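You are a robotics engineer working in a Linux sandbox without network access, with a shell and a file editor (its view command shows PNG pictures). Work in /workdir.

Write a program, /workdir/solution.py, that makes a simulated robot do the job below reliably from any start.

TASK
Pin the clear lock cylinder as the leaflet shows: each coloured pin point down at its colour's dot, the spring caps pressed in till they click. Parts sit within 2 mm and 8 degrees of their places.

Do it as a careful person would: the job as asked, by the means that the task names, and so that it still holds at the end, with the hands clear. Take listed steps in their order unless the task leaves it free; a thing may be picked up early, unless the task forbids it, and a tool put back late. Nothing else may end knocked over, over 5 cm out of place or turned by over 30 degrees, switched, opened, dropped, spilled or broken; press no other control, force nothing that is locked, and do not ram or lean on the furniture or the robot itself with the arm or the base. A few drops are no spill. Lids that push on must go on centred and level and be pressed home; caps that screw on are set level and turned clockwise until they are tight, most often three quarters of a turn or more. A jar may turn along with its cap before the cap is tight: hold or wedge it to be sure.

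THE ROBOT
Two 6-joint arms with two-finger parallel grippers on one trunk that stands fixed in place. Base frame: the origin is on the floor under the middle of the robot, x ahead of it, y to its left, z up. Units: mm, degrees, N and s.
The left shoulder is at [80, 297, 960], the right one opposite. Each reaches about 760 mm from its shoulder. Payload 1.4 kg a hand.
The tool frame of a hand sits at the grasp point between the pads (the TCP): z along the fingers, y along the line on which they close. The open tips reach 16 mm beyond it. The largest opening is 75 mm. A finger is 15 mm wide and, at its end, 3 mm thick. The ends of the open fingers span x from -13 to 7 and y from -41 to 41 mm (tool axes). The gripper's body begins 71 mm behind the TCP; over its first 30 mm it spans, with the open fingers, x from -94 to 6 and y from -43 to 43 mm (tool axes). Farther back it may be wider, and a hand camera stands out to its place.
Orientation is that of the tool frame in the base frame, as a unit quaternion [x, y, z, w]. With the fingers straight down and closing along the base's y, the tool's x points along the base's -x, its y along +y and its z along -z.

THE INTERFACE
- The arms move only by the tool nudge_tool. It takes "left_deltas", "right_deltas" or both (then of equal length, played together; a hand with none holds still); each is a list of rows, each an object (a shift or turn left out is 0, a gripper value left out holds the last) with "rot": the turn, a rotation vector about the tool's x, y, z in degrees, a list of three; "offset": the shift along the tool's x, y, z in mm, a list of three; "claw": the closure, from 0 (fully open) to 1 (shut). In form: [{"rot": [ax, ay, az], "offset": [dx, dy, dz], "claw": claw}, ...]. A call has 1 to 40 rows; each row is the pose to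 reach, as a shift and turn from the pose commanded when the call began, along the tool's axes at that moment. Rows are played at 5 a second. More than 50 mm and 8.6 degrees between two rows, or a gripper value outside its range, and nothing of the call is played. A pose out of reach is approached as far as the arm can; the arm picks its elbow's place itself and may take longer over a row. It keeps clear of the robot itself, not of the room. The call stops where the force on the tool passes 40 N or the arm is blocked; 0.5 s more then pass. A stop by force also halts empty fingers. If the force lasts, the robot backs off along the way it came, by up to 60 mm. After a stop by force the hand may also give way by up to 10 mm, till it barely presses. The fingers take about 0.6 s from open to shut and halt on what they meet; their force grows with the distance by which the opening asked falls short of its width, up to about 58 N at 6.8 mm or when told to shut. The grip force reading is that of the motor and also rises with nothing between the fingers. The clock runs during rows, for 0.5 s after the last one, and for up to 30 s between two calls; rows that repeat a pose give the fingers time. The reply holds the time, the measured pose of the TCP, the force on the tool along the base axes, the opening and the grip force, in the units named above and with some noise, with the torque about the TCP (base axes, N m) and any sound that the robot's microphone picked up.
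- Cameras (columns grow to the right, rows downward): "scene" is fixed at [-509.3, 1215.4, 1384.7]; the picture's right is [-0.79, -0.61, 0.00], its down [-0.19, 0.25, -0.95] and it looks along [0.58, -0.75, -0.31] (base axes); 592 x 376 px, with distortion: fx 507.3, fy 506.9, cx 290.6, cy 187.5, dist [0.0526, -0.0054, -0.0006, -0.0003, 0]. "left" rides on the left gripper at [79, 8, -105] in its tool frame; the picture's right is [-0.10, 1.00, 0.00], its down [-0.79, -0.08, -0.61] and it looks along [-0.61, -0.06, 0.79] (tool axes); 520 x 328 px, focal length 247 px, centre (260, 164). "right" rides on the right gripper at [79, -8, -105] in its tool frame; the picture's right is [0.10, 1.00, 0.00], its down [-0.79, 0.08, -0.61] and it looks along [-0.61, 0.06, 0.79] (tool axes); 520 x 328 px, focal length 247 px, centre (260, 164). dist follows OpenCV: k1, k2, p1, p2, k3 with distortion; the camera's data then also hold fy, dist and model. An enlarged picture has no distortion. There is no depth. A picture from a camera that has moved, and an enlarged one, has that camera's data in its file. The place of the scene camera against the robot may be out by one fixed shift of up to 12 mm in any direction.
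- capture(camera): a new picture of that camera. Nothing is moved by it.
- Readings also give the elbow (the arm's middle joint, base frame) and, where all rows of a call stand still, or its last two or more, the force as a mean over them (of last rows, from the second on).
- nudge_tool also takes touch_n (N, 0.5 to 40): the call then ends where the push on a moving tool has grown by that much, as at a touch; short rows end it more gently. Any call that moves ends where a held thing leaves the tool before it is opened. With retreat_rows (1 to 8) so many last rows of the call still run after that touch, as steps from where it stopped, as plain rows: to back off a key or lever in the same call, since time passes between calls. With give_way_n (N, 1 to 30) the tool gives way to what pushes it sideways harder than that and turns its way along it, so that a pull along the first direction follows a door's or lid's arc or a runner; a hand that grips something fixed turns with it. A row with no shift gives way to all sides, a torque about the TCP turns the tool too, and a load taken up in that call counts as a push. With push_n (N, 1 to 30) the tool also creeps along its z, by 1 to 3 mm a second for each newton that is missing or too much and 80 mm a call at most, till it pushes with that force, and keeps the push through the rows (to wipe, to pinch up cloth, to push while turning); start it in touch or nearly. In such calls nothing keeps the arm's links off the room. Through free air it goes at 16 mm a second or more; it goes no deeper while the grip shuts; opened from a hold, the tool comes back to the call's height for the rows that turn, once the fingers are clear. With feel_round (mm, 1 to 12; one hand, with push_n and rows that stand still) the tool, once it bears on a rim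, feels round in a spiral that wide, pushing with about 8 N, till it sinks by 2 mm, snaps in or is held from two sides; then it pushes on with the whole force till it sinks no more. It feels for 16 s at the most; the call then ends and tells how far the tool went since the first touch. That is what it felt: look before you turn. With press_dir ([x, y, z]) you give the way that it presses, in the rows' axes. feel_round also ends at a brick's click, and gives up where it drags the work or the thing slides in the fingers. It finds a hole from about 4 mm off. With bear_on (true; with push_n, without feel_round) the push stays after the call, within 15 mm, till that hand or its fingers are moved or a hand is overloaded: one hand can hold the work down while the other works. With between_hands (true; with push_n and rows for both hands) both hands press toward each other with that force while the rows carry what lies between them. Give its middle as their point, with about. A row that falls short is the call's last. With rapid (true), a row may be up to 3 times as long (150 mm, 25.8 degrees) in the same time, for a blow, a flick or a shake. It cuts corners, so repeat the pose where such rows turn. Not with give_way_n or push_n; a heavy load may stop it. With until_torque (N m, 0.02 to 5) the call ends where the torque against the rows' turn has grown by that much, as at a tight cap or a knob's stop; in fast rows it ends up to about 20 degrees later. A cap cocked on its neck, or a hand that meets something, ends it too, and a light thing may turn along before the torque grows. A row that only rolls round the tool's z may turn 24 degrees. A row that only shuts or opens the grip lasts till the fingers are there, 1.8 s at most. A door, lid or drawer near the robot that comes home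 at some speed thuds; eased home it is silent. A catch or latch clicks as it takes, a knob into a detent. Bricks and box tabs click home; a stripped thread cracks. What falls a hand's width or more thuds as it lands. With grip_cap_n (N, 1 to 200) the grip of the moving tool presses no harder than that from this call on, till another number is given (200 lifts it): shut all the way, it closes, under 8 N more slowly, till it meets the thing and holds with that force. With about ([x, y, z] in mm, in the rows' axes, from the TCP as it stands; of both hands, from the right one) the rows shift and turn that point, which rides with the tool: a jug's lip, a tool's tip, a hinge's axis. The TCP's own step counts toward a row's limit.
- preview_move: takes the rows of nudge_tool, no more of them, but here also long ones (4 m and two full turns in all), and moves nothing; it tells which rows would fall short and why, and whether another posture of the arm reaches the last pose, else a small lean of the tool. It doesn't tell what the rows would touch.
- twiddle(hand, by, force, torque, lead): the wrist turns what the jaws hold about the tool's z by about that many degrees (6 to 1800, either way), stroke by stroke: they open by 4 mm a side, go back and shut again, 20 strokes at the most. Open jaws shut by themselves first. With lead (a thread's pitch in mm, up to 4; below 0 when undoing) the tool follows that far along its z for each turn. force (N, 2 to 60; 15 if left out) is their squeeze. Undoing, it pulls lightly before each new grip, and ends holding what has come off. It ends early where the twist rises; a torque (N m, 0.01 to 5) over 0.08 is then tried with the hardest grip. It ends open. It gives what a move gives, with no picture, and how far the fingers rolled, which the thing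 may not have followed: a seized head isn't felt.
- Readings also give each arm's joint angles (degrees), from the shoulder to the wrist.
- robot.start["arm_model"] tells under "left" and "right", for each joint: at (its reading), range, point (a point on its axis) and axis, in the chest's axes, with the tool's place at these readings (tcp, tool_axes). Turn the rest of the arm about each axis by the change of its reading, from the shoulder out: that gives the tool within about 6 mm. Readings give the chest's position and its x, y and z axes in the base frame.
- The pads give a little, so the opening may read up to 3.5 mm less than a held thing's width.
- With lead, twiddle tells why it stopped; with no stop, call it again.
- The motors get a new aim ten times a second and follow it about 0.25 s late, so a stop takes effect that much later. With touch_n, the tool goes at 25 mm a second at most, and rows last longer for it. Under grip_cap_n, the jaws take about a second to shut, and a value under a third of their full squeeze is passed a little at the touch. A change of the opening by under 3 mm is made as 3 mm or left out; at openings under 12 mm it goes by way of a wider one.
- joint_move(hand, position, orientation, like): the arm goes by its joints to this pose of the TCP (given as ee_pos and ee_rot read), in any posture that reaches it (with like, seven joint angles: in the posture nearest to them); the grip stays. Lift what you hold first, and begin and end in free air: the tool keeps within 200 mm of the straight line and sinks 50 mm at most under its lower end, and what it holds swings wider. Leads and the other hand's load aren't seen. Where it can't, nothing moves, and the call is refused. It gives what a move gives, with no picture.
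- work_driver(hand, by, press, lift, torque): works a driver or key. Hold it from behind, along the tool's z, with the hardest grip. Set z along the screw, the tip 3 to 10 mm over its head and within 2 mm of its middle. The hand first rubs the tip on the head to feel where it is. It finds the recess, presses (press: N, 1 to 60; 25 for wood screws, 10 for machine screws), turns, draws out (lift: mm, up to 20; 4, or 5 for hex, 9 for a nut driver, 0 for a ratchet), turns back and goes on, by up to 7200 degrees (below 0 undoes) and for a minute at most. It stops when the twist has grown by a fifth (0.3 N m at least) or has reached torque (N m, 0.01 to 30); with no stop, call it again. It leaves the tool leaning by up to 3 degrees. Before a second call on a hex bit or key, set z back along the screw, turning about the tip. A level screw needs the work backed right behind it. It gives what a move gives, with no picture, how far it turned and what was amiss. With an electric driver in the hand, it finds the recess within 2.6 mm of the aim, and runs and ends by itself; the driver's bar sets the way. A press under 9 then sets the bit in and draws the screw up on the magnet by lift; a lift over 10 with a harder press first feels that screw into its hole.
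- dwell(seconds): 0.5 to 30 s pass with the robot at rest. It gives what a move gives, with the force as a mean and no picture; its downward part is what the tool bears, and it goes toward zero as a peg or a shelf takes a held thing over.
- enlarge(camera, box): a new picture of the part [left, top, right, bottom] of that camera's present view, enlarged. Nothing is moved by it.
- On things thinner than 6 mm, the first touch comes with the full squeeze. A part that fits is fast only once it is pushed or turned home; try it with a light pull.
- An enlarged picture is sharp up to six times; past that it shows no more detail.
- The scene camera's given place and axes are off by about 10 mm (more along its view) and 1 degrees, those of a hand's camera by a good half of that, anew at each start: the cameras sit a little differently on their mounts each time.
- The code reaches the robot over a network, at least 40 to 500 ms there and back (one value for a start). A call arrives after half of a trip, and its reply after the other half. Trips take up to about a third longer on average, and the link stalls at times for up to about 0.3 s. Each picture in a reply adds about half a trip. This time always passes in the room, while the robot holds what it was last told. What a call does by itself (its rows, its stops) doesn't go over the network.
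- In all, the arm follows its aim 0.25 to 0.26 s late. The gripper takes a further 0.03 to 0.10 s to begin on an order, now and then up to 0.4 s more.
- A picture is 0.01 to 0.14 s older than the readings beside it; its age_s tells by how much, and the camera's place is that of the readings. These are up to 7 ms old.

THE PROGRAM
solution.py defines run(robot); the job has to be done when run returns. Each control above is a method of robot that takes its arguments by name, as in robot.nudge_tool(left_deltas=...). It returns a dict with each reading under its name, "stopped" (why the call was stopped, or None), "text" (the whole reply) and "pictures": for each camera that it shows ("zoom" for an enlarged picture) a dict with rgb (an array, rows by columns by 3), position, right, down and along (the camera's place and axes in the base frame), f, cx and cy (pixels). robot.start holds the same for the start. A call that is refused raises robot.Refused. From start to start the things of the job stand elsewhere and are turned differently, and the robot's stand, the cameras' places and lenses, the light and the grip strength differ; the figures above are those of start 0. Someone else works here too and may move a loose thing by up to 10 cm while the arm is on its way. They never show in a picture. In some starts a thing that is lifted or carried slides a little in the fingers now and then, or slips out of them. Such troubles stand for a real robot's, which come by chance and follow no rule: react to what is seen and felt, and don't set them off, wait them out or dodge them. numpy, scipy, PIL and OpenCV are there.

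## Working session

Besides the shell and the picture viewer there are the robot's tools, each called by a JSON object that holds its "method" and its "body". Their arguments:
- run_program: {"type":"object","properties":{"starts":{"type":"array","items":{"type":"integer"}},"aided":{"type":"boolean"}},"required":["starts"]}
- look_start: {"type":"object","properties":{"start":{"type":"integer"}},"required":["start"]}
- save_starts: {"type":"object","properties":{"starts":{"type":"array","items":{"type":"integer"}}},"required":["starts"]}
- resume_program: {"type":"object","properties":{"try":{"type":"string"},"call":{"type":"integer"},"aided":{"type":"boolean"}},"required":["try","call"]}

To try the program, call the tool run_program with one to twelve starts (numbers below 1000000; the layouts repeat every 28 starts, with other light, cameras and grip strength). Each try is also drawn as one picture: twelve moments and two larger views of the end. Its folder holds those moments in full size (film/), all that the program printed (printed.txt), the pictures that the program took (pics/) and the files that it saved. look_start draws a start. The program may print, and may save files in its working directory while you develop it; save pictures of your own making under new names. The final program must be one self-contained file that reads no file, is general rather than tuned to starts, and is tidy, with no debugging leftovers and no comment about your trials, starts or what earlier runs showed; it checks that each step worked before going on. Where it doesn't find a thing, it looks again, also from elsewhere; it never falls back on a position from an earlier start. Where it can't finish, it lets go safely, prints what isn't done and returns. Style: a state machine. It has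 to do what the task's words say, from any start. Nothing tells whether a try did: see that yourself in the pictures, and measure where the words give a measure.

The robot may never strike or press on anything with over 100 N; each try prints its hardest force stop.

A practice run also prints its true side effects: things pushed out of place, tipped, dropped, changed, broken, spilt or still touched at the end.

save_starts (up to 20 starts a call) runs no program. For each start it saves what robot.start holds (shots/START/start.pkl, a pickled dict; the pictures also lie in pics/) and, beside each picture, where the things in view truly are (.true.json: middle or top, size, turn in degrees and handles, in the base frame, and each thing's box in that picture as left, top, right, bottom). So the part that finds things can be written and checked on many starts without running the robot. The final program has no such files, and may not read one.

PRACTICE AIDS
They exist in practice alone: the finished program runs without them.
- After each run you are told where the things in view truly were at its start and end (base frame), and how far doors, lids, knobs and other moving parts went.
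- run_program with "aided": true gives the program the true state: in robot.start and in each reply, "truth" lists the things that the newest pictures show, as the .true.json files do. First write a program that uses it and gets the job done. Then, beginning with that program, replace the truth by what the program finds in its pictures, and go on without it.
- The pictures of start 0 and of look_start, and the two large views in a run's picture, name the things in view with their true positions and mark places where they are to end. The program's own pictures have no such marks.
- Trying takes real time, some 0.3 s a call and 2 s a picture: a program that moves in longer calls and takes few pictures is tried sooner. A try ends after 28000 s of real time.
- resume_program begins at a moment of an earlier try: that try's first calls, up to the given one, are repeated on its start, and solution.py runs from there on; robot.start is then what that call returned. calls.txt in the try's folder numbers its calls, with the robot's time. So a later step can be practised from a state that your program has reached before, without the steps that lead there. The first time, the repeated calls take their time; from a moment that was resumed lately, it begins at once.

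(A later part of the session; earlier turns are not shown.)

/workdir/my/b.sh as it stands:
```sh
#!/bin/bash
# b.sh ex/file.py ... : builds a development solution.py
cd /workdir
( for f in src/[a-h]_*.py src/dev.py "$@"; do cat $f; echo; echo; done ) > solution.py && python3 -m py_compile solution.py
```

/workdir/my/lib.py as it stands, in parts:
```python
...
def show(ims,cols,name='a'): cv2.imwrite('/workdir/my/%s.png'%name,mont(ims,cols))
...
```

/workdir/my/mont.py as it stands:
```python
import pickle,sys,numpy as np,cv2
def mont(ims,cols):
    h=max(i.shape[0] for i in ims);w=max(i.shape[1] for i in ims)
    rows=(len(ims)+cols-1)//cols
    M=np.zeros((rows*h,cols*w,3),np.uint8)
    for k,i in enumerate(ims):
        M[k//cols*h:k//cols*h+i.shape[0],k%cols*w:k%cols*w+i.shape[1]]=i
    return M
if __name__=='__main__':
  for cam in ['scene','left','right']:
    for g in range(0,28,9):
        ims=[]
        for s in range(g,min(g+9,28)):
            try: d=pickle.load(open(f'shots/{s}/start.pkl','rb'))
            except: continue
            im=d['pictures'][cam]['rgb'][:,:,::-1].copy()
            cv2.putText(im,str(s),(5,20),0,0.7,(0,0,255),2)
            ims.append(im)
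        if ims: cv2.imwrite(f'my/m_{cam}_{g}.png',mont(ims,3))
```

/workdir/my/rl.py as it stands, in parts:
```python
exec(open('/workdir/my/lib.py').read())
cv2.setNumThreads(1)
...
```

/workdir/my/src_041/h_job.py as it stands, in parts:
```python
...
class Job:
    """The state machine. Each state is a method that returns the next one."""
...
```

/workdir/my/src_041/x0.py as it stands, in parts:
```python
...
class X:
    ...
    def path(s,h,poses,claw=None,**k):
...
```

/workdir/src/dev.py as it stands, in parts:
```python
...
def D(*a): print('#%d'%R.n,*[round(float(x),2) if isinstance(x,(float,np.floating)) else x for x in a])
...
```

{"method": "run_program", "body": {"starts": [1010,1011,1012,1013,1014,1015,1016,1017,1018,1019]}}

```text
start 1010: the program ran to its end; ended at 1128 s after 699 calls; force stops 0; side effects: none; picture: runs/042_start1010/film.png
truly, at the start (base frame, mm): cylinder core middle [423.0, -226.0, 775.0], turned 179.0 degrees; giant key middle [632.0, -131.0, 780.0], turned -90.0 degrees; green key pin middle [424.0, 204.0, 763.0], turned 0.0 degrees; driver pin middle [547.0, 328.0, 761.0], turned -47.0 degrees; purple key pin middle [481.0, 195.0, 768.0], turned -156.0 degrees; driver pin middle [543.0, 260.0, 761.0], turned 58.0 degrees; orange key pin middle [451.0, 422.0, 754.0], turned -92.0 degrees; driver pin middle [540.0, 216.0, 761.0], turned -22.0 degrees; red key pin middle [432.0, 345.0, 760.0], turned -90.0 degrees; driver pin middle [603.0, 342.0, 761.0], turned -42.0 degrees; yellow key pin middle [432.0, 290.0, 762.0], turned -90.0 degrees; driver pin middle [676.0, 271.0, 761.0], turned -107.0 degrees; blue key pin middle [516.0, 305.0, 766.0], turned 178.0 degrees; driver pin middle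 [592.0, 214.0, 761.0], turned 38.0 degrees; spring cap middle [376.0, 160.0, 747.0], turned 173.0 degrees; spring cap middle [428.0, 126.0, 771.0], turned -90.0 degrees
truly, at the end (base frame, mm): cylinder core middle [545.0, 82.0, 798.0], turned -90.0 degrees; giant key middle [544.0, 50.0, 793.0], turned -90.0 degrees; green key pin middle [544.0, 136.0, 810.0], turned -22.0 degrees; driver pin middle [545.0, 100.0, 833.0], turned -67.0 degrees; purple key pin middle [544.0, 118.0, 806.0], turned -169.0 degrees; driver pin middle [544.0, 135.0, 833.0], turned 41.0 degrees; orange key pin middle [545.0, 100.0, 809.0], turned -131.0 degrees; driver pin middle [545.0, 64.0, 833.0], turned -35.0 degrees; red key pin middle [544.0, 82.0, 813.0], turned -122.0 degrees; driver pin middle [544.0, 82.0, 833.0], turned -62.0 degrees; yellow key pin middle [544.0, 64.0, 812.0], turned -121.0 degrees; driver pin middle [545.0, 45.0, 833.0], turned -145.0 degrees; blue key pin middle [545.0, 46.0, 807.0], turned 104.0 degrees; driver pin middle [545.0, 118.0, 833.0], turned 23.0 degrees; spring cap middle [545.0, 136.0, 863.0], turned -142.0 degrees; spring cap middle [545.0, 118.0, 863.0], turned -118.0 degrees
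The cylinder is pinned.

start 1011: the program ran to its end; ended at 1441 s after 695 calls; force stops 0; side effects: none; picture: runs/042_start1011/film.png
truly, at the start (base frame, mm): cylinder core middle [492.0, -418.0, 778.0], turned -159.0 degrees; giant key middle [632.0, -331.0, 780.0], turned -90.0 degrees; green key pin middle [402.0, 41.0, 763.0], turned -79.0 degrees; driver pin middle [526.0, 216.0, 750.0], turned -104.0 degrees; purple key pin middle [490.0, 35.0, 768.0], turned -90.0 degrees; driver pin middle [547.0, 75.0, 761.0], turned -132.0 degrees; orange key pin middle [458.0, 229.0, 754.0], turned -33.0 degrees; driver pin middle [525.0, 41.0, 761.0], turned 82.0 degrees; red key pin middle [429.0, 202.0, 746.0], turned 5.0 degrees; driver pin middle [659.0, 170.0, 761.0], turned 16.0 degrees; yellow key pin middle [417.0, 109.0, 762.0], turned 20.0 degrees; blue key pin middle [490.0, 90.0, 766.0], turned -90.0 degrees; driver pin middle [602.0, 5.0, 761.0], turned -140.0 degrees; spring cap middle [403.0, -16.0, 758.0], turned -88.0 degrees; spring cap middle [428.0, -74.0, 771.0], turned -90.0 degrees; spring cap middle [392.0, -125.0, 757.0], turned 176.0 degrees
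truly, at the end (base frame, mm): cylinder core middle [545.0, -118.0, 798.0], turned -90.0 degrees; giant key middle [545.0, -150.0, 793.0], turned -90.0 degrees; green key pin middle [544.0, -65.0, 810.0], turned -103.0 degrees; driver pin middle [545.0, -65.0, 833.0], turned -121.0 degrees; purple key pin middle [545.0, -83.0, 806.0], turned -108.0 degrees; driver pin middle [545.0, -100.0, 833.0], turned -149.0 degrees; orange key pin middle [545.0, -100.0, 809.0], turned -60.0 degrees; driver pin middle [545.0, -137.0, 833.0], turned 80.0 degrees; red key pin middle [544.0, -119.0, 813.0], turned -85.0 degrees; driver pin middle [544.0, -118.0, 833.0], turned -17.0 degrees; yellow key pin middle [544.0, -136.0, 812.0], turned -15.0 degrees; driver pin middle [545.0, -83.0, 833.0], turned -71.0 degrees; blue key pin middle [544.0, -154.0, 807.0], turned -94.0 degrees; driver pin middle [545.0, -155.0, 833.0], turned -142.0 degrees; spring cap middle [545.0, -101.0, 863.0], turned -142.0 degrees; spring cap middle [545.0, -83.0, 863.0], turned -99.0 degrees
Setback: the driver is not where it was seen
Setback: the cap cannot be put in place as it is held
Setback: the cap lies otherwise than was thought
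The cylinder is pinned.

start 1012: the program ran to its end; ended at 1333 s after 715 calls; force stops 0; side effects: none; picture: runs/042_start1012/film.png
truly, at the start (base frame, mm): cylinder core middle [461.0, -386.0, 777.0], turned 73.0 degrees; giant key middle [582.0, -331.0, 780.0], turned -90.0 degrees; green key pin middle [375.0, -1.0, 763.0], turned -20.0 degrees; driver pin middle [559.0, 158.0, 761.0], turned 39.0 degrees; purple key pin middle [440.0, 35.0, 768.0], turned -90.0 degrees; driver pin middle [493.0, 100.0, 757.0], turned 71.0 degrees; orange key pin middle [464.0, 203.0, 754.0], turned -29.0 degrees; driver pin middle [501.0, 53.0, 761.0], turned -6.0 degrees; red key pin middle [379.0, 198.0, 750.0], turned -28.0 degrees; driver pin middle [619.0, 228.0, 750.0], turned -27.0 degrees; yellow key pin middle [346.0, 120.0, 762.0], turned -136.0 degrees; driver pin middle [583.0, 90.0, 761.0], turned -90.0 degrees; blue key pin middle [440.0, 90.0, 766.0], turned -90.0 degrees; driver pin middle [612.0, 13.0, 761.0], turned 117.0 degrees; spring cap middle [378.0, -32.0, 771.0], turned -90.0 degrees; spring cap middle [348.0, -73.0, 758.0], turned 107.0 degrees
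truly, at the end (base frame, mm): cylinder core middle [494.0, -118.0, 798.0], turned -90.0 degrees; giant key middle [494.0, -150.0, 793.0], turned -90.0 degrees; green key pin middle [494.0, -64.0, 810.0], turned -60.0 degrees; driver pin middle [495.0, -101.0, 833.0], turned 16.0 degrees; purple key pin middle [495.0, -83.0, 806.0], turned -107.0 degrees; driver pin middle [495.0, -155.0, 833.0], turned 2.0 degrees; orange key pin middle [495.0, -101.0, 809.0], turned -59.0 degrees; driver pin middle [495.0, -83.0, 833.0], turned -14.0 degrees; red key pin middle [494.0, -118.0, 813.0], turned -87.0 degrees; driver pin middle [494.0, -64.0, 833.0], turned -56.0 degrees; yellow key pin middle [495.0, -136.0, 812.0], turned -179.0 degrees; driver pin middle [494.0, -137.0, 833.0], turned -118.0 degrees; blue key pin middle [495.0, -154.0, 807.0], turned -123.0 degrees; driver pin middle [495.0, -118.0, 833.0], turned 102.0 degrees; spring cap middle [494.0, -82.0, 863.0], turned -163.0 degrees; spring cap middle [494.0, -64.0, 863.0], turned 134.0 degrees
Setback: the cap lies otherwise than was thought
The cylinder is pinned.

start 1013: the program ran to its end; ended at 1266 s after 731 calls; force stops 0; side effects: none; picture: runs/042_start1013/film.png
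truly, at the start (base frame, mm): cylinder core middle [481.0, -244.0, 777.0], turned 125.0 degrees; giant key middle [582.0, -181.0, 780.0], turned -90.0 degrees; green key pin middle [343.0, 168.0, 763.0], turned -137.0 degrees; driver pin middle [479.0, 350.0, 746.0], turned -180.0 degrees; purple key pin middle [464.0, 172.0, 768.0], turned 35.0 degrees; driver pin middle [487.0, 254.0, 761.0], turned 81.0 degrees; orange key pin middle [440.0, 295.0, 765.0], turned -90.0 degrees; driver pin middle [529.0, 162.0, 761.0], turned -46.0 degrees; red key pin middle [382.0, 295.0, 760.0], turned -90.0 degrees; driver pin middle [633.0, 284.0, 761.0], turned 2.0 degrees; yellow key pin middle [332.0, 202.0, 751.0], turned 97.0 degrees; driver pin middle [546.0, 201.0, 761.0], turned -80.0 degrees; blue key pin middle [444.0, 221.0, 766.0], turned -65.0 degrees; driver pin middle [583.0, 185.0, 761.0], turned -90.0 degrees; spring cap middle [399.0, 149.0, 758.0], turned 87.0 degrees; spring cap middle [378.0, 76.0, 771.0], turned -90.0 degrees
truly, at the end (base frame, mm): cylinder core middle [495.0, 32.0, 798.0], turned -90.0 degrees; giant key middle [494.0, 0.0, 793.0], turned -90.0 degrees; green key pin middle [494.0, 86.0, 810.0], turned -134.0 degrees; driver pin middle [495.0, -4.0, 833.0], turned 104.0 degrees; purple key pin middle [494.0, 67.0, 806.0], turned 24.0 degrees; driver pin middle [494.0, 67.0, 833.0], turned 45.0 degrees; orange key pin middle [495.0, 50.0, 809.0], turned -117.0 degrees; driver pin middle [495.0, 50.0, 833.0], turned -46.0 degrees; red key pin middle [495.0, 32.0, 813.0], turned -121.0 degrees; driver pin middle [495.0, 86.0, 833.0], turned -13.0 degrees; yellow key pin middle [495.0, 14.0, 812.0], turned 75.0 degrees; driver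 pin middle [494.0, 13.0, 833.0], turned -105.0 degrees; blue key pin middle [495.0, -4.0, 807.0], turned -65.0 degrees; driver pin middle [495.0, 32.0, 833.0], turned -106.0 degrees; spring cap middle [495.0, 85.0, 863.0], turned 133.0 degrees; spring cap middle [495.0, 67.0, 863.0], turned 5.0 degrees
Setback: the cap slipped out of the fingers
Setback: the cap lies otherwise than was thought
The cylinder is pinned.

start 1014: the program ran to its end; ended at 1104 s after 651 calls; force stops 0; side effects: none; picture: runs/042_start1014/film.png
truly, at the start (base frame, mm): cylinder core middle [495.0, -340.0, 777.0], turned -109.0 degrees; giant key middle [582.0, -281.0, 780.0], turned -90.0 degrees; green key pin middle [410.0, 91.0, 763.0], turned -63.0 degrees; driver pin middle [524.0, 232.0, 761.0], turned 159.0 degrees; purple key pin middle [440.0, 85.0, 768.0], turned -90.0 degrees; driver pin middle [515.0, 108.0, 759.0], turned 5.0 degrees; orange key pin middle [482.0, 271.0, 754.0], turned -58.0 degrees; driver pin middle [508.0, 60.0, 761.0], turned -2.0 degrees; red key pin middle [399.0, 283.0, 750.0], turned 159.0 degrees; driver pin middle [557.0, 199.0, 761.0], turned 112.0 degrees; yellow key pin middle [332.0, 180.0, 751.0], turned -77.0 degrees; driver pin middle [561.0, 110.0, 761.0], turned 132.0 degrees; blue key pin middle [474.0, 133.0, 766.0], turned -1.0 degrees; driver pin middle [568.0, 58.0, 761.0], turned 41.0 degrees; spring cap middle [304.0, 5.0, 747.0], turned -3.0 degrees; spring cap middle [378.0, -24.0, 771.0], turned -90.0 degrees
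truly, at the end (base frame, mm): cylinder core middle [495.0, -69.0, 798.0], turned -90.0 degrees; giant key middle [495.0, -101.0, 793.0], turned -90.0 degrees; green key pin middle [495.0, -15.0, 810.0], turned -76.0 degrees; driver pin middle [494.0, -32.0, 833.0], turned 139.0 degrees; driver pin middle [495.0, -105.0, 833.0], turned -144.0 degrees; orange key pin middle [494.0, -51.0, 809.0], turned -106.0 degrees; driver pin middle [494.0, -51.0, 833.0], turned -24.0 degrees; red key pin middle [494.0, -68.0, 813.0], turned 120.0 degrees; driver pin middle [495.0, -68.0, 833.0], turned 78.0 degrees; yellow key pin middle [495.0, -87.0, 812.0], turned -104.0 degrees; blue key pin middle [495.0, -104.0, 807.0], turned -23.0 degrees; driver pin middle [495.0, -87.0, 833.0], turned 23.0 degrees; spring cap middle [495.0, -15.0, 863.0], turned 45.0 degrees; spring cap middle [495.0, -51.0, 863.0], turned -130.0 degrees; spring cap middle [495.0, -33.0, 863.0], turned 107.0 degrees; spring cap middle [495.0, -105.0, 863.0], turned 136.0 degrees
Setback: the driver lies otherwise than was thought
The cylinder is pinned.

start 1015: the program ran to its end; ended at 1175 s after 661 calls; force stops 0; side effects: none; picture: runs/042_start1015/film.png
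truly, at the start (base frame, mm): cylinder core middle [484.0, -411.0, 775.0], turned -92.0 degrees; giant key middle [582.0, -331.0, 780.0], turned -90.0 degrees; green key pin middle [360.0, 44.0, 763.0], turned -87.0 degrees; driver pin middle [532.0, 166.0, 761.0], turned 107.0 degrees; purple key pin middle [492.0, 38.0, 768.0], turned 37.0 degrees; driver pin middle [530.0, 71.0, 761.0], turned -130.0 degrees; orange key pin middle [469.0, 159.0, 765.0], turned 53.0 degrees; driver pin middle [525.0, 35.0, 761.0], turned -90.0 degrees; red key pin middle [425.0, 216.0, 750.0], turned 111.0 degrees; driver pin middle [599.0, 241.0, 750.0], turned 62.0 degrees; yellow key pin middle [382.0, 90.0, 762.0], turned -90.0 degrees; driver pin middle [606.0, 110.0, 761.0], turned -55.0 degrees; blue key pin middle [498.0, 80.0, 766.0], turned 137.0 degrees; driver pin middle [562.0, 51.0, 761.0], turned 82.0 degrees; spring cap middle [368.0, 1.0, 758.0], turned 4.0 degrees; spring cap middle [355.0, -81.0, 758.0], turned 8.0 degrees
truly, at the end (base frame, mm): cylinder core middle [495.0, -119.0, 798.0], turned -90.0 degrees; giant key middle [494.0, -151.0, 793.0], turned -90.0 degrees; green key pin middle [495.0, -64.0, 810.0], turned -110.0 degrees; driver pin middle [494.0, -101.0, 833.0], turned 88.0 degrees; driver pin middle [494.0, -136.0, 833.0], turned -144.0 degrees; orange key pin middle [495.0, -100.0, 809.0], turned 38.0 degrees; driver pin middle [495.0, -82.0, 833.0], turned -92.0 degrees; red key pin middle [495.0, -118.0, 813.0], turned 82.0 degrees; yellow key pin middle [495.0, -136.0, 812.0], turned -119.0 degrees; driver pin middle [495.0, -155.0, 833.0], turned -89.0 degrees; driver pin middle [495.0, -119.0, 833.0], turned 75.0 degrees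; spring cap middle [495.0, -65.0, 863.0], turned 121.0 degrees; spring cap middle [495.0, -83.0, 863.0], turned 153.0 degrees; spring cap middle [495.0, -119.0, 863.0], turned -160.0 degrees; spring cap middle [495.0, -137.0, 863.0], turned -51.0 degrees; spring cap middle [495.0, -155.0, 863.0], turned 127.0 degrees
Setback: the cap cannot be put in place as it is held
The cylinder is pinned.

start 1016: the program ran to its end; ended at 1197 s after 718 calls; force stops 0; side effects: none; picture: runs/042_start1016/film.png
truly, at the start (base frame, mm): cylinder core middle [514.0, -345.0, 777.0], turned 73.0 degrees; giant key middle [582.0, -281.0, 780.0], turned -90.0 degrees; green key pin middle [349.0, 35.0, 763.0], turned 52.0 degrees; driver pin middle [506.0, 190.0, 761.0], turned 109.0 degrees; purple key pin middle [477.0, 106.0, 768.0], turned -77.0 degrees; driver pin middle [496.0, 152.0, 761.0], turned -147.0 degrees; orange key pin middle [432.0, 262.0, 754.0], turned -12.0 degrees; driver pin middle [521.0, 66.0, 761.0], turned -32.0 degrees; red key pin middle [386.0, 214.0, 760.0], turned -163.0 degrees; driver pin middle [584.0, 262.0, 750.0], turned 99.0 degrees; yellow key pin middle [412.0, 157.0, 762.0], turned -179.0 degrees; driver pin middle [562.0, 124.0, 761.0], turned -20.0 degrees; blue key pin middle [440.0, 140.0, 766.0], turned -90.0 degrees; driver pin middle [631.0, 93.0, 761.0], turned 168.0 degrees; spring cap middle [378.0, 18.0, 771.0], turned -90.0 degrees; spring cap middle [308.0, -65.0, 747.0], turned 44.0 degrees
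truly, at the end (base frame, mm): cylinder core middle [495.0, -68.0, 798.0], turned -90.0 degrees; giant key middle [495.0, -101.0, 793.0], turned -90.0 degrees; green key pin middle [494.0, -14.0, 810.0], turned 50.0 degrees; driver pin middle [495.0, -50.0, 833.0], turned 77.0 degrees; purple key pin middle [495.0, -32.0, 806.0], turned -43.0 degrees; driver pin middle [494.0, -33.0, 833.0], turned -164.0 degrees; orange key pin middle [495.0, -50.0, 809.0], turned -89.0 degrees; driver pin middle [495.0, -87.0, 833.0], turned -60.0 degrees; red key pin middle [494.0, -69.0, 813.0], turned 172.0 degrees; driver pin middle [494.0, -15.0, 833.0], turned 99.0 degrees; yellow key pin middle [495.0, -86.0, 812.0], turned 174.0 degrees; driver pin middle [494.0, -69.0, 833.0], turned -35.0 degrees; blue key pin middle [495.0, -104.0, 807.0], turned -117.0 degrees; driver pin middle [495.0, -104.0, 833.0], turned 78.0 degrees; spring cap middle [495.0, -15.0, 863.0], turned -152.0 degrees; spring cap middle [495.0, -69.0, 863.0], turned -75.0 degrees
Setback: the left hand cannot reach
Setback: the driver is not where it was seen
The cylinder is pinned.

start 1017: the program ran to its end; ended at 1397 s after 697 calls; force stops 0; side effects: none; picture: runs/042_start1017/film.png
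truly, at the start (base frame, mm): cylinder core middle [395.0, -204.0, 780.0], turned -90.0 degrees; giant key middle [582.0, -181.0, 780.0], turned -90.0 degrees; green key pin middle [411.0, 199.0, 763.0], turned 64.0 degrees; driver pin middle [533.0, 346.0, 750.0], turned 56.0 degrees; purple key pin middle [476.0, 163.0, 768.0], turned 42.0 degrees; driver pin middle [498.0, 250.0, 761.0], turned -150.0 degrees; orange key pin middle [472.0, 352.0, 754.0], turned -44.0 degrees; driver pin middle [506.0, 193.0, 761.0], turned 167.0 degrees; red key pin middle [380.0, 387.0, 750.0], turned 137.0 degrees; driver pin middle [563.0, 318.0, 761.0], turned 37.0 degrees; yellow key pin middle [341.0, 260.0, 762.0], turned -176.0 degrees; driver pin middle [583.0, 240.0, 761.0], turned -90.0 degrees; blue key pin middle [468.0, 222.0, 766.0], turned 74.0 degrees; driver pin middle [623.0, 204.0, 761.0], turned 177.0 degrees; spring cap middle [330.0, 123.0, 754.0], turned -178.0 degrees; spring cap middle [343.0, 93.0, 757.0], turned 139.0 degrees
truly, at the end (base frame, mm): cylinder core middle [495.0, 32.0, 798.0], turned -90.0 degrees; giant key middle [494.0, -1.0, 793.0], turned -90.0 degrees; green key pin middle [495.0, 86.0, 810.0], turned 54.0 degrees; driver pin middle [495.0, 85.0, 833.0], turned 33.0 degrees; purple key pin middle [494.0, 67.0, 806.0], turned 60.0 degrees; driver pin middle [494.0, -5.0, 833.0], turned -178.0 degrees; orange key pin middle [494.0, 49.0, 809.0], turned -68.0 degrees; driver pin middle [494.0, 49.0, 833.0], turned 147.0 degrees; red key pin middle [495.0, 32.0, 813.0], turned 83.0 degrees; driver pin middle [495.0, 14.0, 833.0], turned 15.0 degrees; yellow key pin middle [495.0, 13.0, 812.0], turned 166.0 degrees; driver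 pin middle [495.0, 67.0, 833.0], turned -109.0 degrees; blue key pin middle [495.0, -5.0, 807.0], turned 41.0 degrees; driver pin middle [495.0, 32.0, 833.0], turned 153.0 degrees; spring cap middle [495.0, 85.0, 863.0], turned 179.0 degrees; spring cap middle [495.0, 67.0, 863.0], turned 104.0 degrees
Setback: the fingers missed the cap
Setback: the fingers missed the cap
Setback: the cap lies otherwise than was thought
The cylinder is pinned.

start 1018: the program ran to its end; ended at 3257 s after 1955 calls; force stops 0; side effects: none; picture: runs/042_start1018/film.png
truly, at the start (base frame, mm): cylinder core middle [430.0, -233.0, 777.0], turned -9.0 degrees; giant key middle [582.0, -131.0, 780.0], turned -90.0 degrees; green key pin middle [351.0, 250.0, 763.0], turned -11.0 degrees; driver pin middle [513.0, 443.0, 750.0], turned -173.0 degrees; purple key pin middle [440.0, 235.0, 768.0], turned -90.0 degrees; driver pin middle [500.0, 297.0, 761.0], turned 68.0 degrees; orange key pin middle [453.0, 402.0, 754.0], turned -105.0 degrees; driver pin middle [478.0, 236.0, 761.0], turned -22.0 degrees; red key pin middle [401.0, 425.0, 750.0], turned -125.0 degrees; driver pin middle [615.0, 431.0, 750.0], turned -39.0 degrees; yellow key pin middle [361.0, 301.0, 762.0], turned -50.0 degrees; driver pin middle [554.0, 290.0, 761.0], turned -133.0 degrees; blue key pin middle [440.0, 290.0, 766.0], turned -90.0 degrees; driver pin middle [583.0, 235.0, 761.0], turned -90.0 degrees; spring cap middle [352.0, 175.0, 758.0], turned 43.0 degrees; spring cap middle [378.0, 126.0, 771.0], turned -90.0 degrees
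truly, at the end (base frame, mm): cylinder core middle [495.0, 82.0, 798.0], turned -90.0 degrees; driver pin middle [495.0, 136.0, 833.0], turned -167.0 degrees; driver pin middle [494.0, 82.0, 833.0], turned 37.0 degrees; driver pin middle [495.0, 117.0, 833.0], turned -122.0 degrees; driver pin middle [495.0, 100.0, 833.0], turned -73.0 degrees; driver pin middle [495.0, 46.0, 833.0], turned -162.0 degrees; driver pin middle [495.0, 64.0, 833.0], turned -120.0 degrees; spring cap middle [495.0, 136.0, 863.0], turned 147.0 degrees; spring cap middle [495.0, 118.0, 863.0], turned -15.0 degrees; spring cap middle [495.0, 82.0, 863.0], turned -17.0 degrees; spring cap middle [495.0, 46.0, 863.0], turned -76.0 degrees; spring cap middle [495.0, 100.0, 863.0], turned 178.0 degrees; spring cap middle [495.0, 64.0, 863.0], turned -172.0 degrees
Setback: the cap slipped out of the fingers
Setback: the driver does not go into its hole
Setback: the driver does not go into its hole
Setback: the driver does not go into its hole
Setback: the driver does not go into its hole
Setback: the driver lies otherwise than was thought
Setback: the driver does not go into its hole
Setback: the driver lies otherwise than was thought
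Setback: the driver does not go into its hole
Setback: the driver does not go into its hole
Setback: the driver does not go into its hole
Setback: the driver does not go into its hole
Setback: the driver cannot be put in place as it is held
Setback: the left arm was stopped on its way
Setback: the cap lies otherwise than was thought
The cylinder is pinned.

start 1019: the program ran to its end; ended at 1302 s after 705 calls; force stops 0; side effects: none; picture: runs/042_start1019/film.png
truly, at the start (base frame, mm): cylinder core middle [445.0, -304.0, 780.0], turned -90.0 degrees; giant key middle [632.0, -281.0, 780.0], turned -90.0 degrees; green key pin middle [373.0, 71.0, 746.0], turned -88.0 degrees; driver pin middle [563.0, 230.0, 761.0], turned -146.0 degrees; purple key pin middle [529.0, 93.0, 768.0], turned -150.0 degrees; driver pin middle [595.0, 138.0, 761.0], turned 44.0 degrees; orange key pin middle [455.0, 249.0, 754.0], turned 146.0 degrees; driver pin middle [557.0, 104.0, 761.0], turned -90.0 degrees; red key pin middle [432.0, 195.0, 760.0], turned -90.0 degrees; driver pin middle [676.0, 260.0, 750.0], turned 93.0 degrees; yellow key pin middle [378.0, 142.0, 746.0], turned 92.0 degrees; driver pin middle [651.0, 154.0, 761.0], turned -125.0 degrees; blue key pin middle [510.0, 152.0, 766.0], turned 92.0 degrees; driver pin middle [653.0, 44.0, 761.0], turned 179.0 degrees; spring cap middle [428.0, 18.0, 771.0], turned -90.0 degrees; spring cap middle [428.0, -24.0, 771.0], turned -90.0 degrees
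truly, at the end (base frame, mm): cylinder core middle [545.0, -69.0, 798.0], turned -90.0 degrees; giant key middle [544.0, -101.0, 793.0], turned -90.0 degrees; green key pin middle [544.0, -15.0, 810.0], turned 164.0 degrees; driver pin middle [544.0, -32.0, 833.0], turned -163.0 degrees; purple key pin middle [545.0, -33.0, 806.0], turned -166.0 degrees; driver pin middle [545.0, -69.0, 833.0], turned 13.0 degrees; orange key pin middle [545.0, -50.0, 809.0], turned 131.0 degrees; driver pin middle [545.0, -50.0, 833.0], turned -101.0 degrees; red key pin middle [545.0, -68.0, 813.0], turned -120.0 degrees; driver pin middle [544.0, -15.0, 833.0], turned 73.0 degrees; yellow key pin middle [545.0, -87.0, 812.0], turned -37.0 degrees; driver pin middle [545.0, -105.0, 833.0], turned -154.0 degrees; blue key pin middle [544.0, -105.0, 807.0], turned 77.0 degrees; driver pin middle [544.0, -87.0, 833.0], turned 158.0 degrees; spring cap middle [545.0, -15.0, 863.0], turned -109.0 degrees; spring cap middle [545.0, -33.0, 863.0], turned -104.0 degrees
Setback: the green is not where it was seen
The cylinder is pinned.
```

View /workdir/runs/042_start1018/film.png

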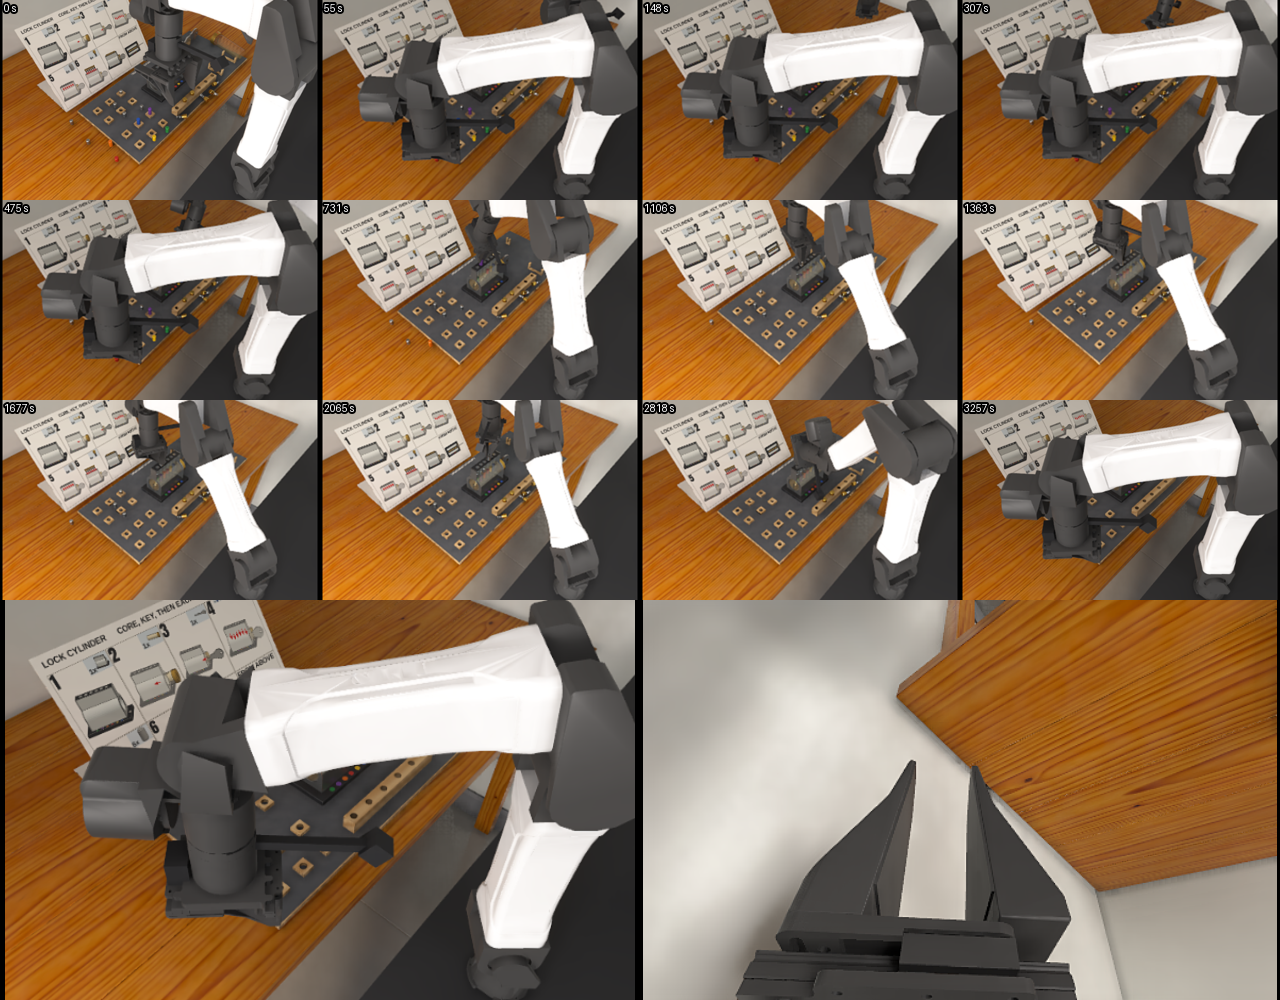

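```bash
cd /workdir/runs/042_start1018 && ls && ls pics | wc -l && ls pics | tail -8 && head -5 calls.txt && sed -n '470,560p' calls.txt | cut -c1-110; grep -n -i "stop\|block" calls.txt | head
```

```text
calls.txt
film
film.png
pics
printed.txt
solution.py
1054
980_zoom.json
980_zoom.png
991_left.json
991_left.png
992_zoom.json
992_zoom.png
993_zoom.json
993_zoom.png
1 0.8 s joint_move
2 4.1 s nudge_tool
3 5.0 s joint_move
4 9.7 s nudge_tool
5 14.0 s nudge_tool
470 834.0 s nudge_tool
471 835.9 s nudge_tool
472 836.0 s capture
473 836.3 s enlarge
474 836.7 s enlarge
475 838.5 s nudge_tool
476 839.8 s nudge_tool
477 841.2 s nudge_tool
478 842.5 s nudge_tool
479 844.5 s nudge_tool
480 847.8 s nudge_tool
481 851.1 s nudge_tool
482 852.6 s nudge_tool
483 854.5 s nudge_tool
484 854.6 s capture
485 854.9 s enlarge
486 855.2 s enlarge
487 856.9 s nudge_tool
488 858.1 s nudge_tool
489 859.4 s nudge_tool
490 860.7 s nudge_tool
491 862.6 s nudge_tool
492 866.0 s nudge_tool
493 869.3 s nudge_tool
494 870.8 s nudge_tool
495 872.9 s nudge_tool
496 873.1 s capture
497 873.4 s enlarge
498 873.8 s enlarge
499 875.4 s nudge_tool
500 876.7 s nudge_tool
501 878.0 s nudge_tool
502 879.3 s nudge_tool
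503 881.2 s nudge_tool
504 882.7 s nudge_tool
505 884.6 s nudge_tool
506 884.8 s capture
507 885.0 s enlarge
508 885.4 s enlarge
509 887.4 s nudge_tool
510 888.7 s nudge_tool
511 890.0 s nudge_tool
512 891.3 s nudge_tool
513 893.2 s nudge_tool
514 896.6 s nudge_tool
515 899.9 s nudge_tool
516 901.4 s nudge_tool
517 903.3 s nudge_tool
518 903.5 s capture
519 903.7 s enlarge
520 904.1 s enlarge
521 907.2 s nudge_tool
522 907.3 s capture
523 907.7 s enlarge
524 910.5 s nudge_tool
525 911.8 s nudge_tool
526 913.1 s nudge_tool
527 914.4 s nudge_tool
528 916.3 s nudge_tool
529 917.4 s nudge_tool
530 920.1 s nudge_tool
531 921.9 s nudge_tool
532 922.1 s capture
533 922.4 s enlarge
534 924.8 s nudge_tool
535 926.1 s nudge_tool
536 927.4 s nudge_tool
537 928.7 s nudge_tool
538 930.0 s nudge_tool
539 931.3 s nudge_tool
540 932.6 s nudge_tool
541 933.7 s nudge_tool
542 936.2 s nudge_tool
543 939.4 s nudge_tool
544 939.6 s capture
545 939.9 s enlarge
546 940.2 s enlarge
547 942.2 s nudge_tool
548 943.5 s nudge_tool
549 944.8 s nudge_tool
550 946.1 s nudge_tool
551 947.8 s nudge_tool
552 951.1 s nudge_tool
553 954.4 s nudge_tool
554 955.9 s nudge_tool
555 957.8 s nudge_tool
556 958.0 s capture
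557 958.3 s enlarge
558 958.6 s enlarge
559 960.2 s nudge_tool
560 961.5 s nudge_tool
```

```bash
cd /workdir && cat > my/t.py <<'EOF'
exec(open('/workdir/my/lib.py').read())
d='/workdir/runs/042_start1018/pics/'
F=sorted(glob.glob(d+'*.png'),key=lambda f:int(os.path.basename(f).split('_')[0]))
print([os.path.basename(f) for f in F[-6:]])
N={int(os.path.basename(f).split('_')[0]):f for f in F}
ims=[]
for n in [472,473,485,497,507,519]+sorted(N)[-3:]:
    im=cv2.imread(N[n])[::-1,::-1].copy();cv2.putText(im,str(n),(5,20),0,.7,(0,255,0),2);ims.append(im)
show(ims,3)
EOF
python3 my/t.py
```

```text
['2004_zoom.png', '2015_left.png', '2016_zoom.png', '2024_left.png', '2025_zoom.png', '2026_zoom.png']Traceback (most recent call last):
  File "/workdir/my/t.py", line 8, in <module>
    im=cv2.imread(N[n])[::-1,::-1].copy();cv2.putText(im,str(n),(5,20),0,.7,(0,255,0),2);ims.append(im)
                  ~^^^
KeyError: 472
```

View /workdir/my/a.png

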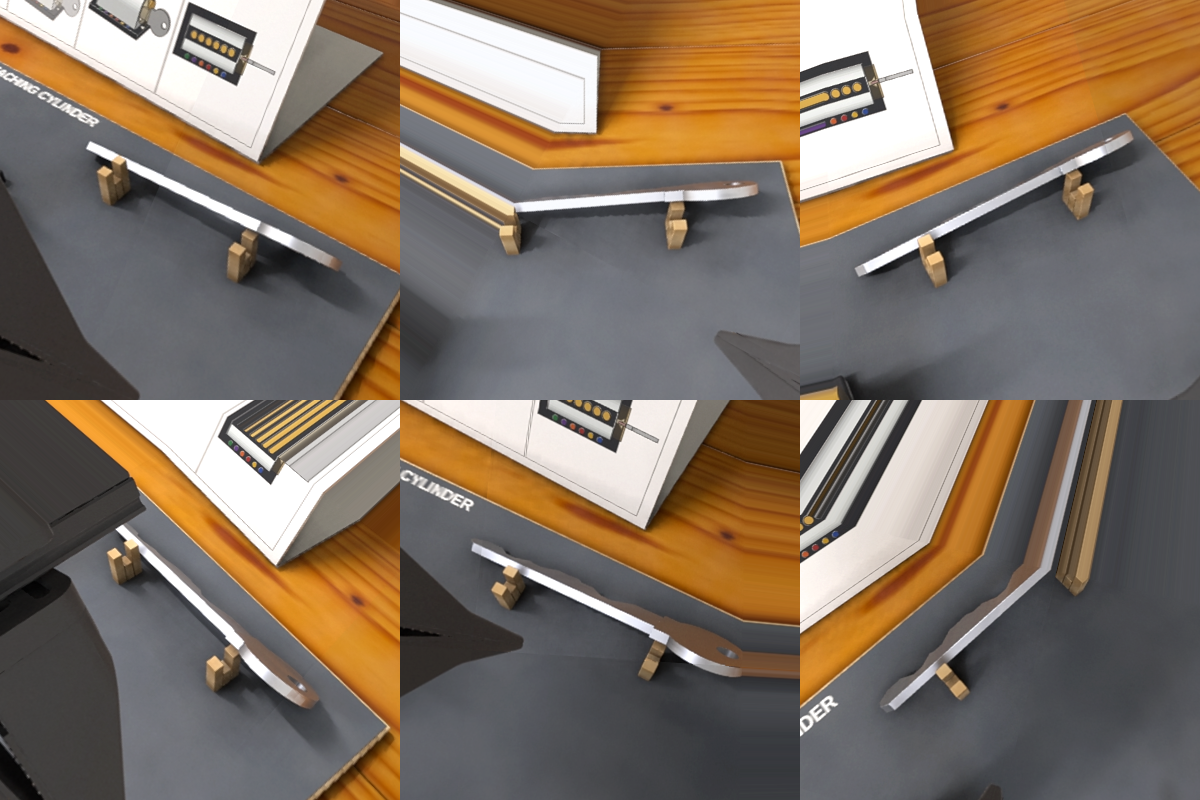

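```bash
cd /workdir && cat > my/pp.py <<'EOF'
exec(open('/workdir/my/lib.py').read())
def pics(run):
    return {int(os.path.basename(f).split('_')[0]):f for f in glob.glob('/workdir/runs/%s/pics/*.png'%run)}
def lab(f,t=None,s=1):
    im=cv2.resize(cv2.imread(f)[::-1,::-1],None,fx=s,fy=s,interpolation=cv2.INTER_AREA).copy();cv2.putText(im,t or os.path.basename(f)[:-4],(5,20),0,.6,(0,255,0),2);return im
EOF
cat > my/t.py <<'EOF'
exec(open('/workdir/my/pp.py').read())
N=pics('042_start1018');K=sorted(N)
print([k for k in K if 470<k<560])
show([lab(N[n],s=.8) for n in [k for k in K if k>495][:9]+K[-3:]],3)
EOF
python3 my/t.py
```

```text
[477, 478, 479, 481, 482, 490, 491, 493, 494, 495, 506, 507, 508, 518, 519, 520, 531, 532, 533, 543, 544, 545, 553, 554, 555]
```

View /workdir/my/a.png

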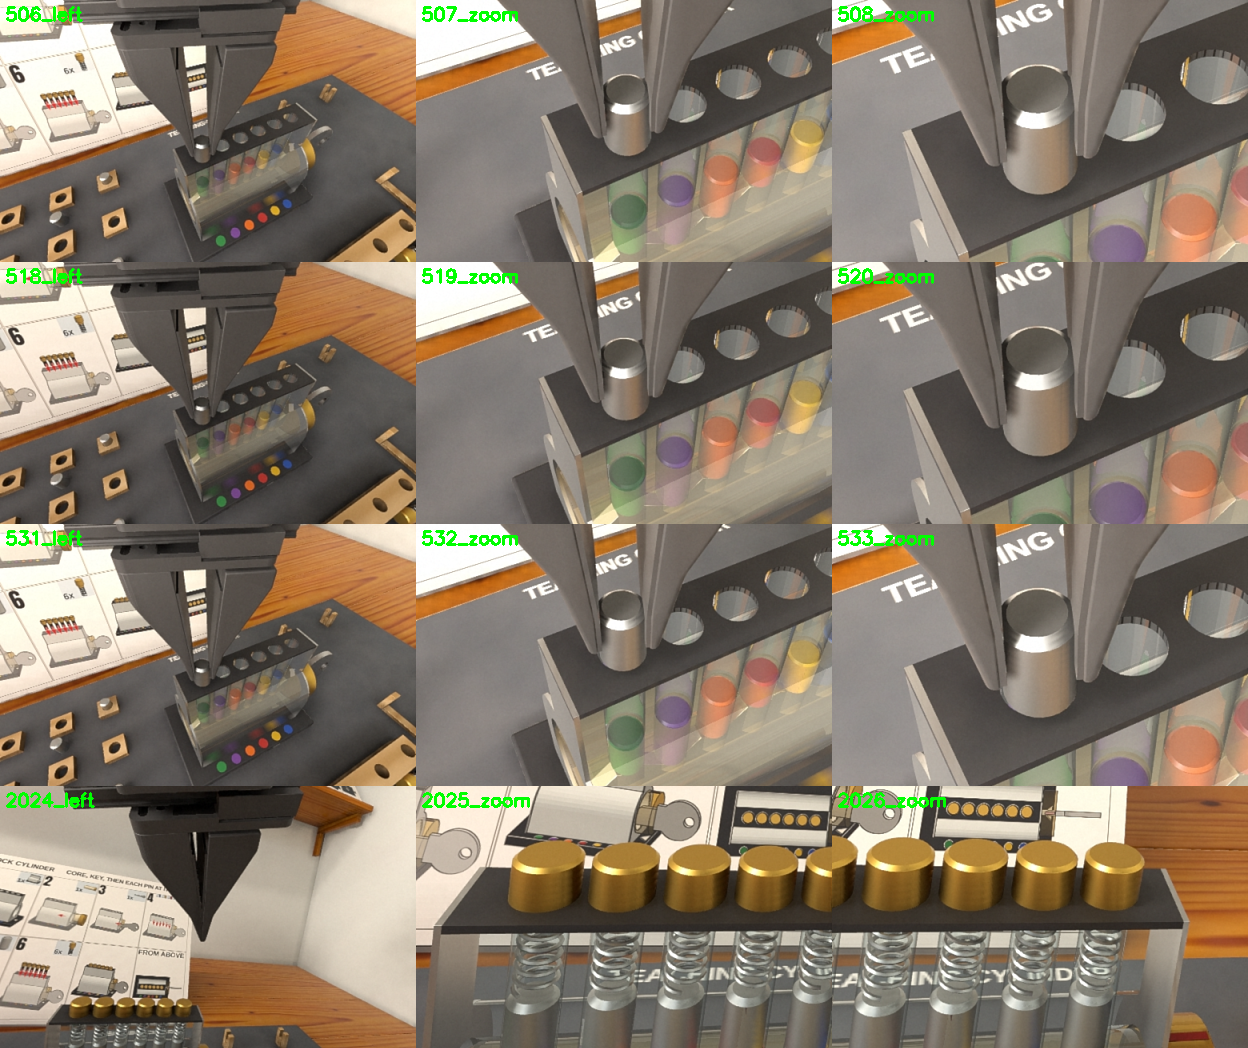

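```bash
cd /workdir && cat > ex/x.py <<'EOF'
@dev
def run(robot):
    j=Job(robot);_c=Job.choose;_d=Job.drop_in;bad=[0]
    def drop_in(self):
        try: return _d(self)
        except Trouble:
            bad[0]+=1;raise
    def choose(self):
        for a in self.arms: D(a.name,'mount',a.errors[a.MOUNT],'zero',a.errors[a.ZERO])
        return self.finish if bad[0]>=2 or min(map(len,self.stacks))>=2 else _c(self)
    Job.choose=choose;Job.drop_in=drop_in
    j.run(j.wake)
EOF
my/b.sh ex/x.py
```

```text
(no output)
```

{"method": "run_program", "body": {"starts": [1018]}}

```text
start 1018: the program ran to its end; ended at 871 s after 487 calls; force stops 0; side effects: none; picture: runs/043_start1018/film.png
truly, at the start (base frame, mm): cylinder core middle [430.0, -233.0, 777.0], turned -9.0 degrees; giant key middle [582.0, -131.0, 780.0], turned -90.0 degrees; green key pin middle [351.0, 250.0, 763.0], turned -11.0 degrees; driver pin middle [513.0, 443.0, 750.0], turned -173.0 degrees; purple key pin middle [440.0, 235.0, 768.0], turned -90.0 degrees; driver pin middle [500.0, 297.0, 761.0], turned 68.0 degrees; orange key pin middle [453.0, 402.0, 754.0], turned -105.0 degrees; driver pin middle [478.0, 236.0, 761.0], turned -22.0 degrees; red key pin middle [401.0, 425.0, 750.0], turned -125.0 degrees; driver pin middle [615.0, 431.0, 750.0], turned -39.0 degrees; yellow key pin middle [361.0, 301.0, 762.0], turned -50.0 degrees; driver pin middle [554.0, 290.0, 761.0], turned -133.0 degrees; blue key pin middle [440.0, 290.0, 766.0], turned -90.0 degrees; driver pin middle [583.0, 235.0, 761.0], turned -90.0 degrees; spring cap middle [352.0, 175.0, 758.0], turned 43.0 degrees; spring cap middle [378.0, 126.0, 771.0], turned -90.0 degrees
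truly, at the end (base frame, mm): cylinder core middle [495.0, 82.0, 798.0], turned -90.0 degrees; giant key middle [495.0, 49.0, 793.0], turned -90.0 degrees; green key pin middle [494.0, 136.0, 810.0], turned -8.0 degrees; driver pin middle [495.0, 135.0, 833.0], turned 145.0 degrees; purple key pin middle [495.0, 117.0, 806.0], turned -106.0 degrees; driver pin middle [495.0, 117.0, 833.0], turned 50.0 degrees; orange key pin middle [495.0, 100.0, 809.0], turned -145.0 degrees; driver pin middle [495.0, 99.0, 833.0], turned -35.0 degrees; red key pin middle [494.0, 81.0, 813.0], turned -166.0 degrees; driver pin middle [495.0, 82.0, 833.0], turned -79.0 degrees; yellow key pin middle [495.0, 64.0, 812.0], turned -75.0 degrees; driver pin middle [494.0, 45.0, 833.0], turned -166.0 degrees; blue key pin middle [495.0, 46.0, 807.0], turned -124.0 degrees; driver pin middle [495.0, 63.0, 833.0], turned -121.0 degrees; spring cap middle [353.0, 174.0, 758.0], turned -23.0 degrees; spring cap middle [378.0, 126.0, 771.0], turned -90.0 degrees
```

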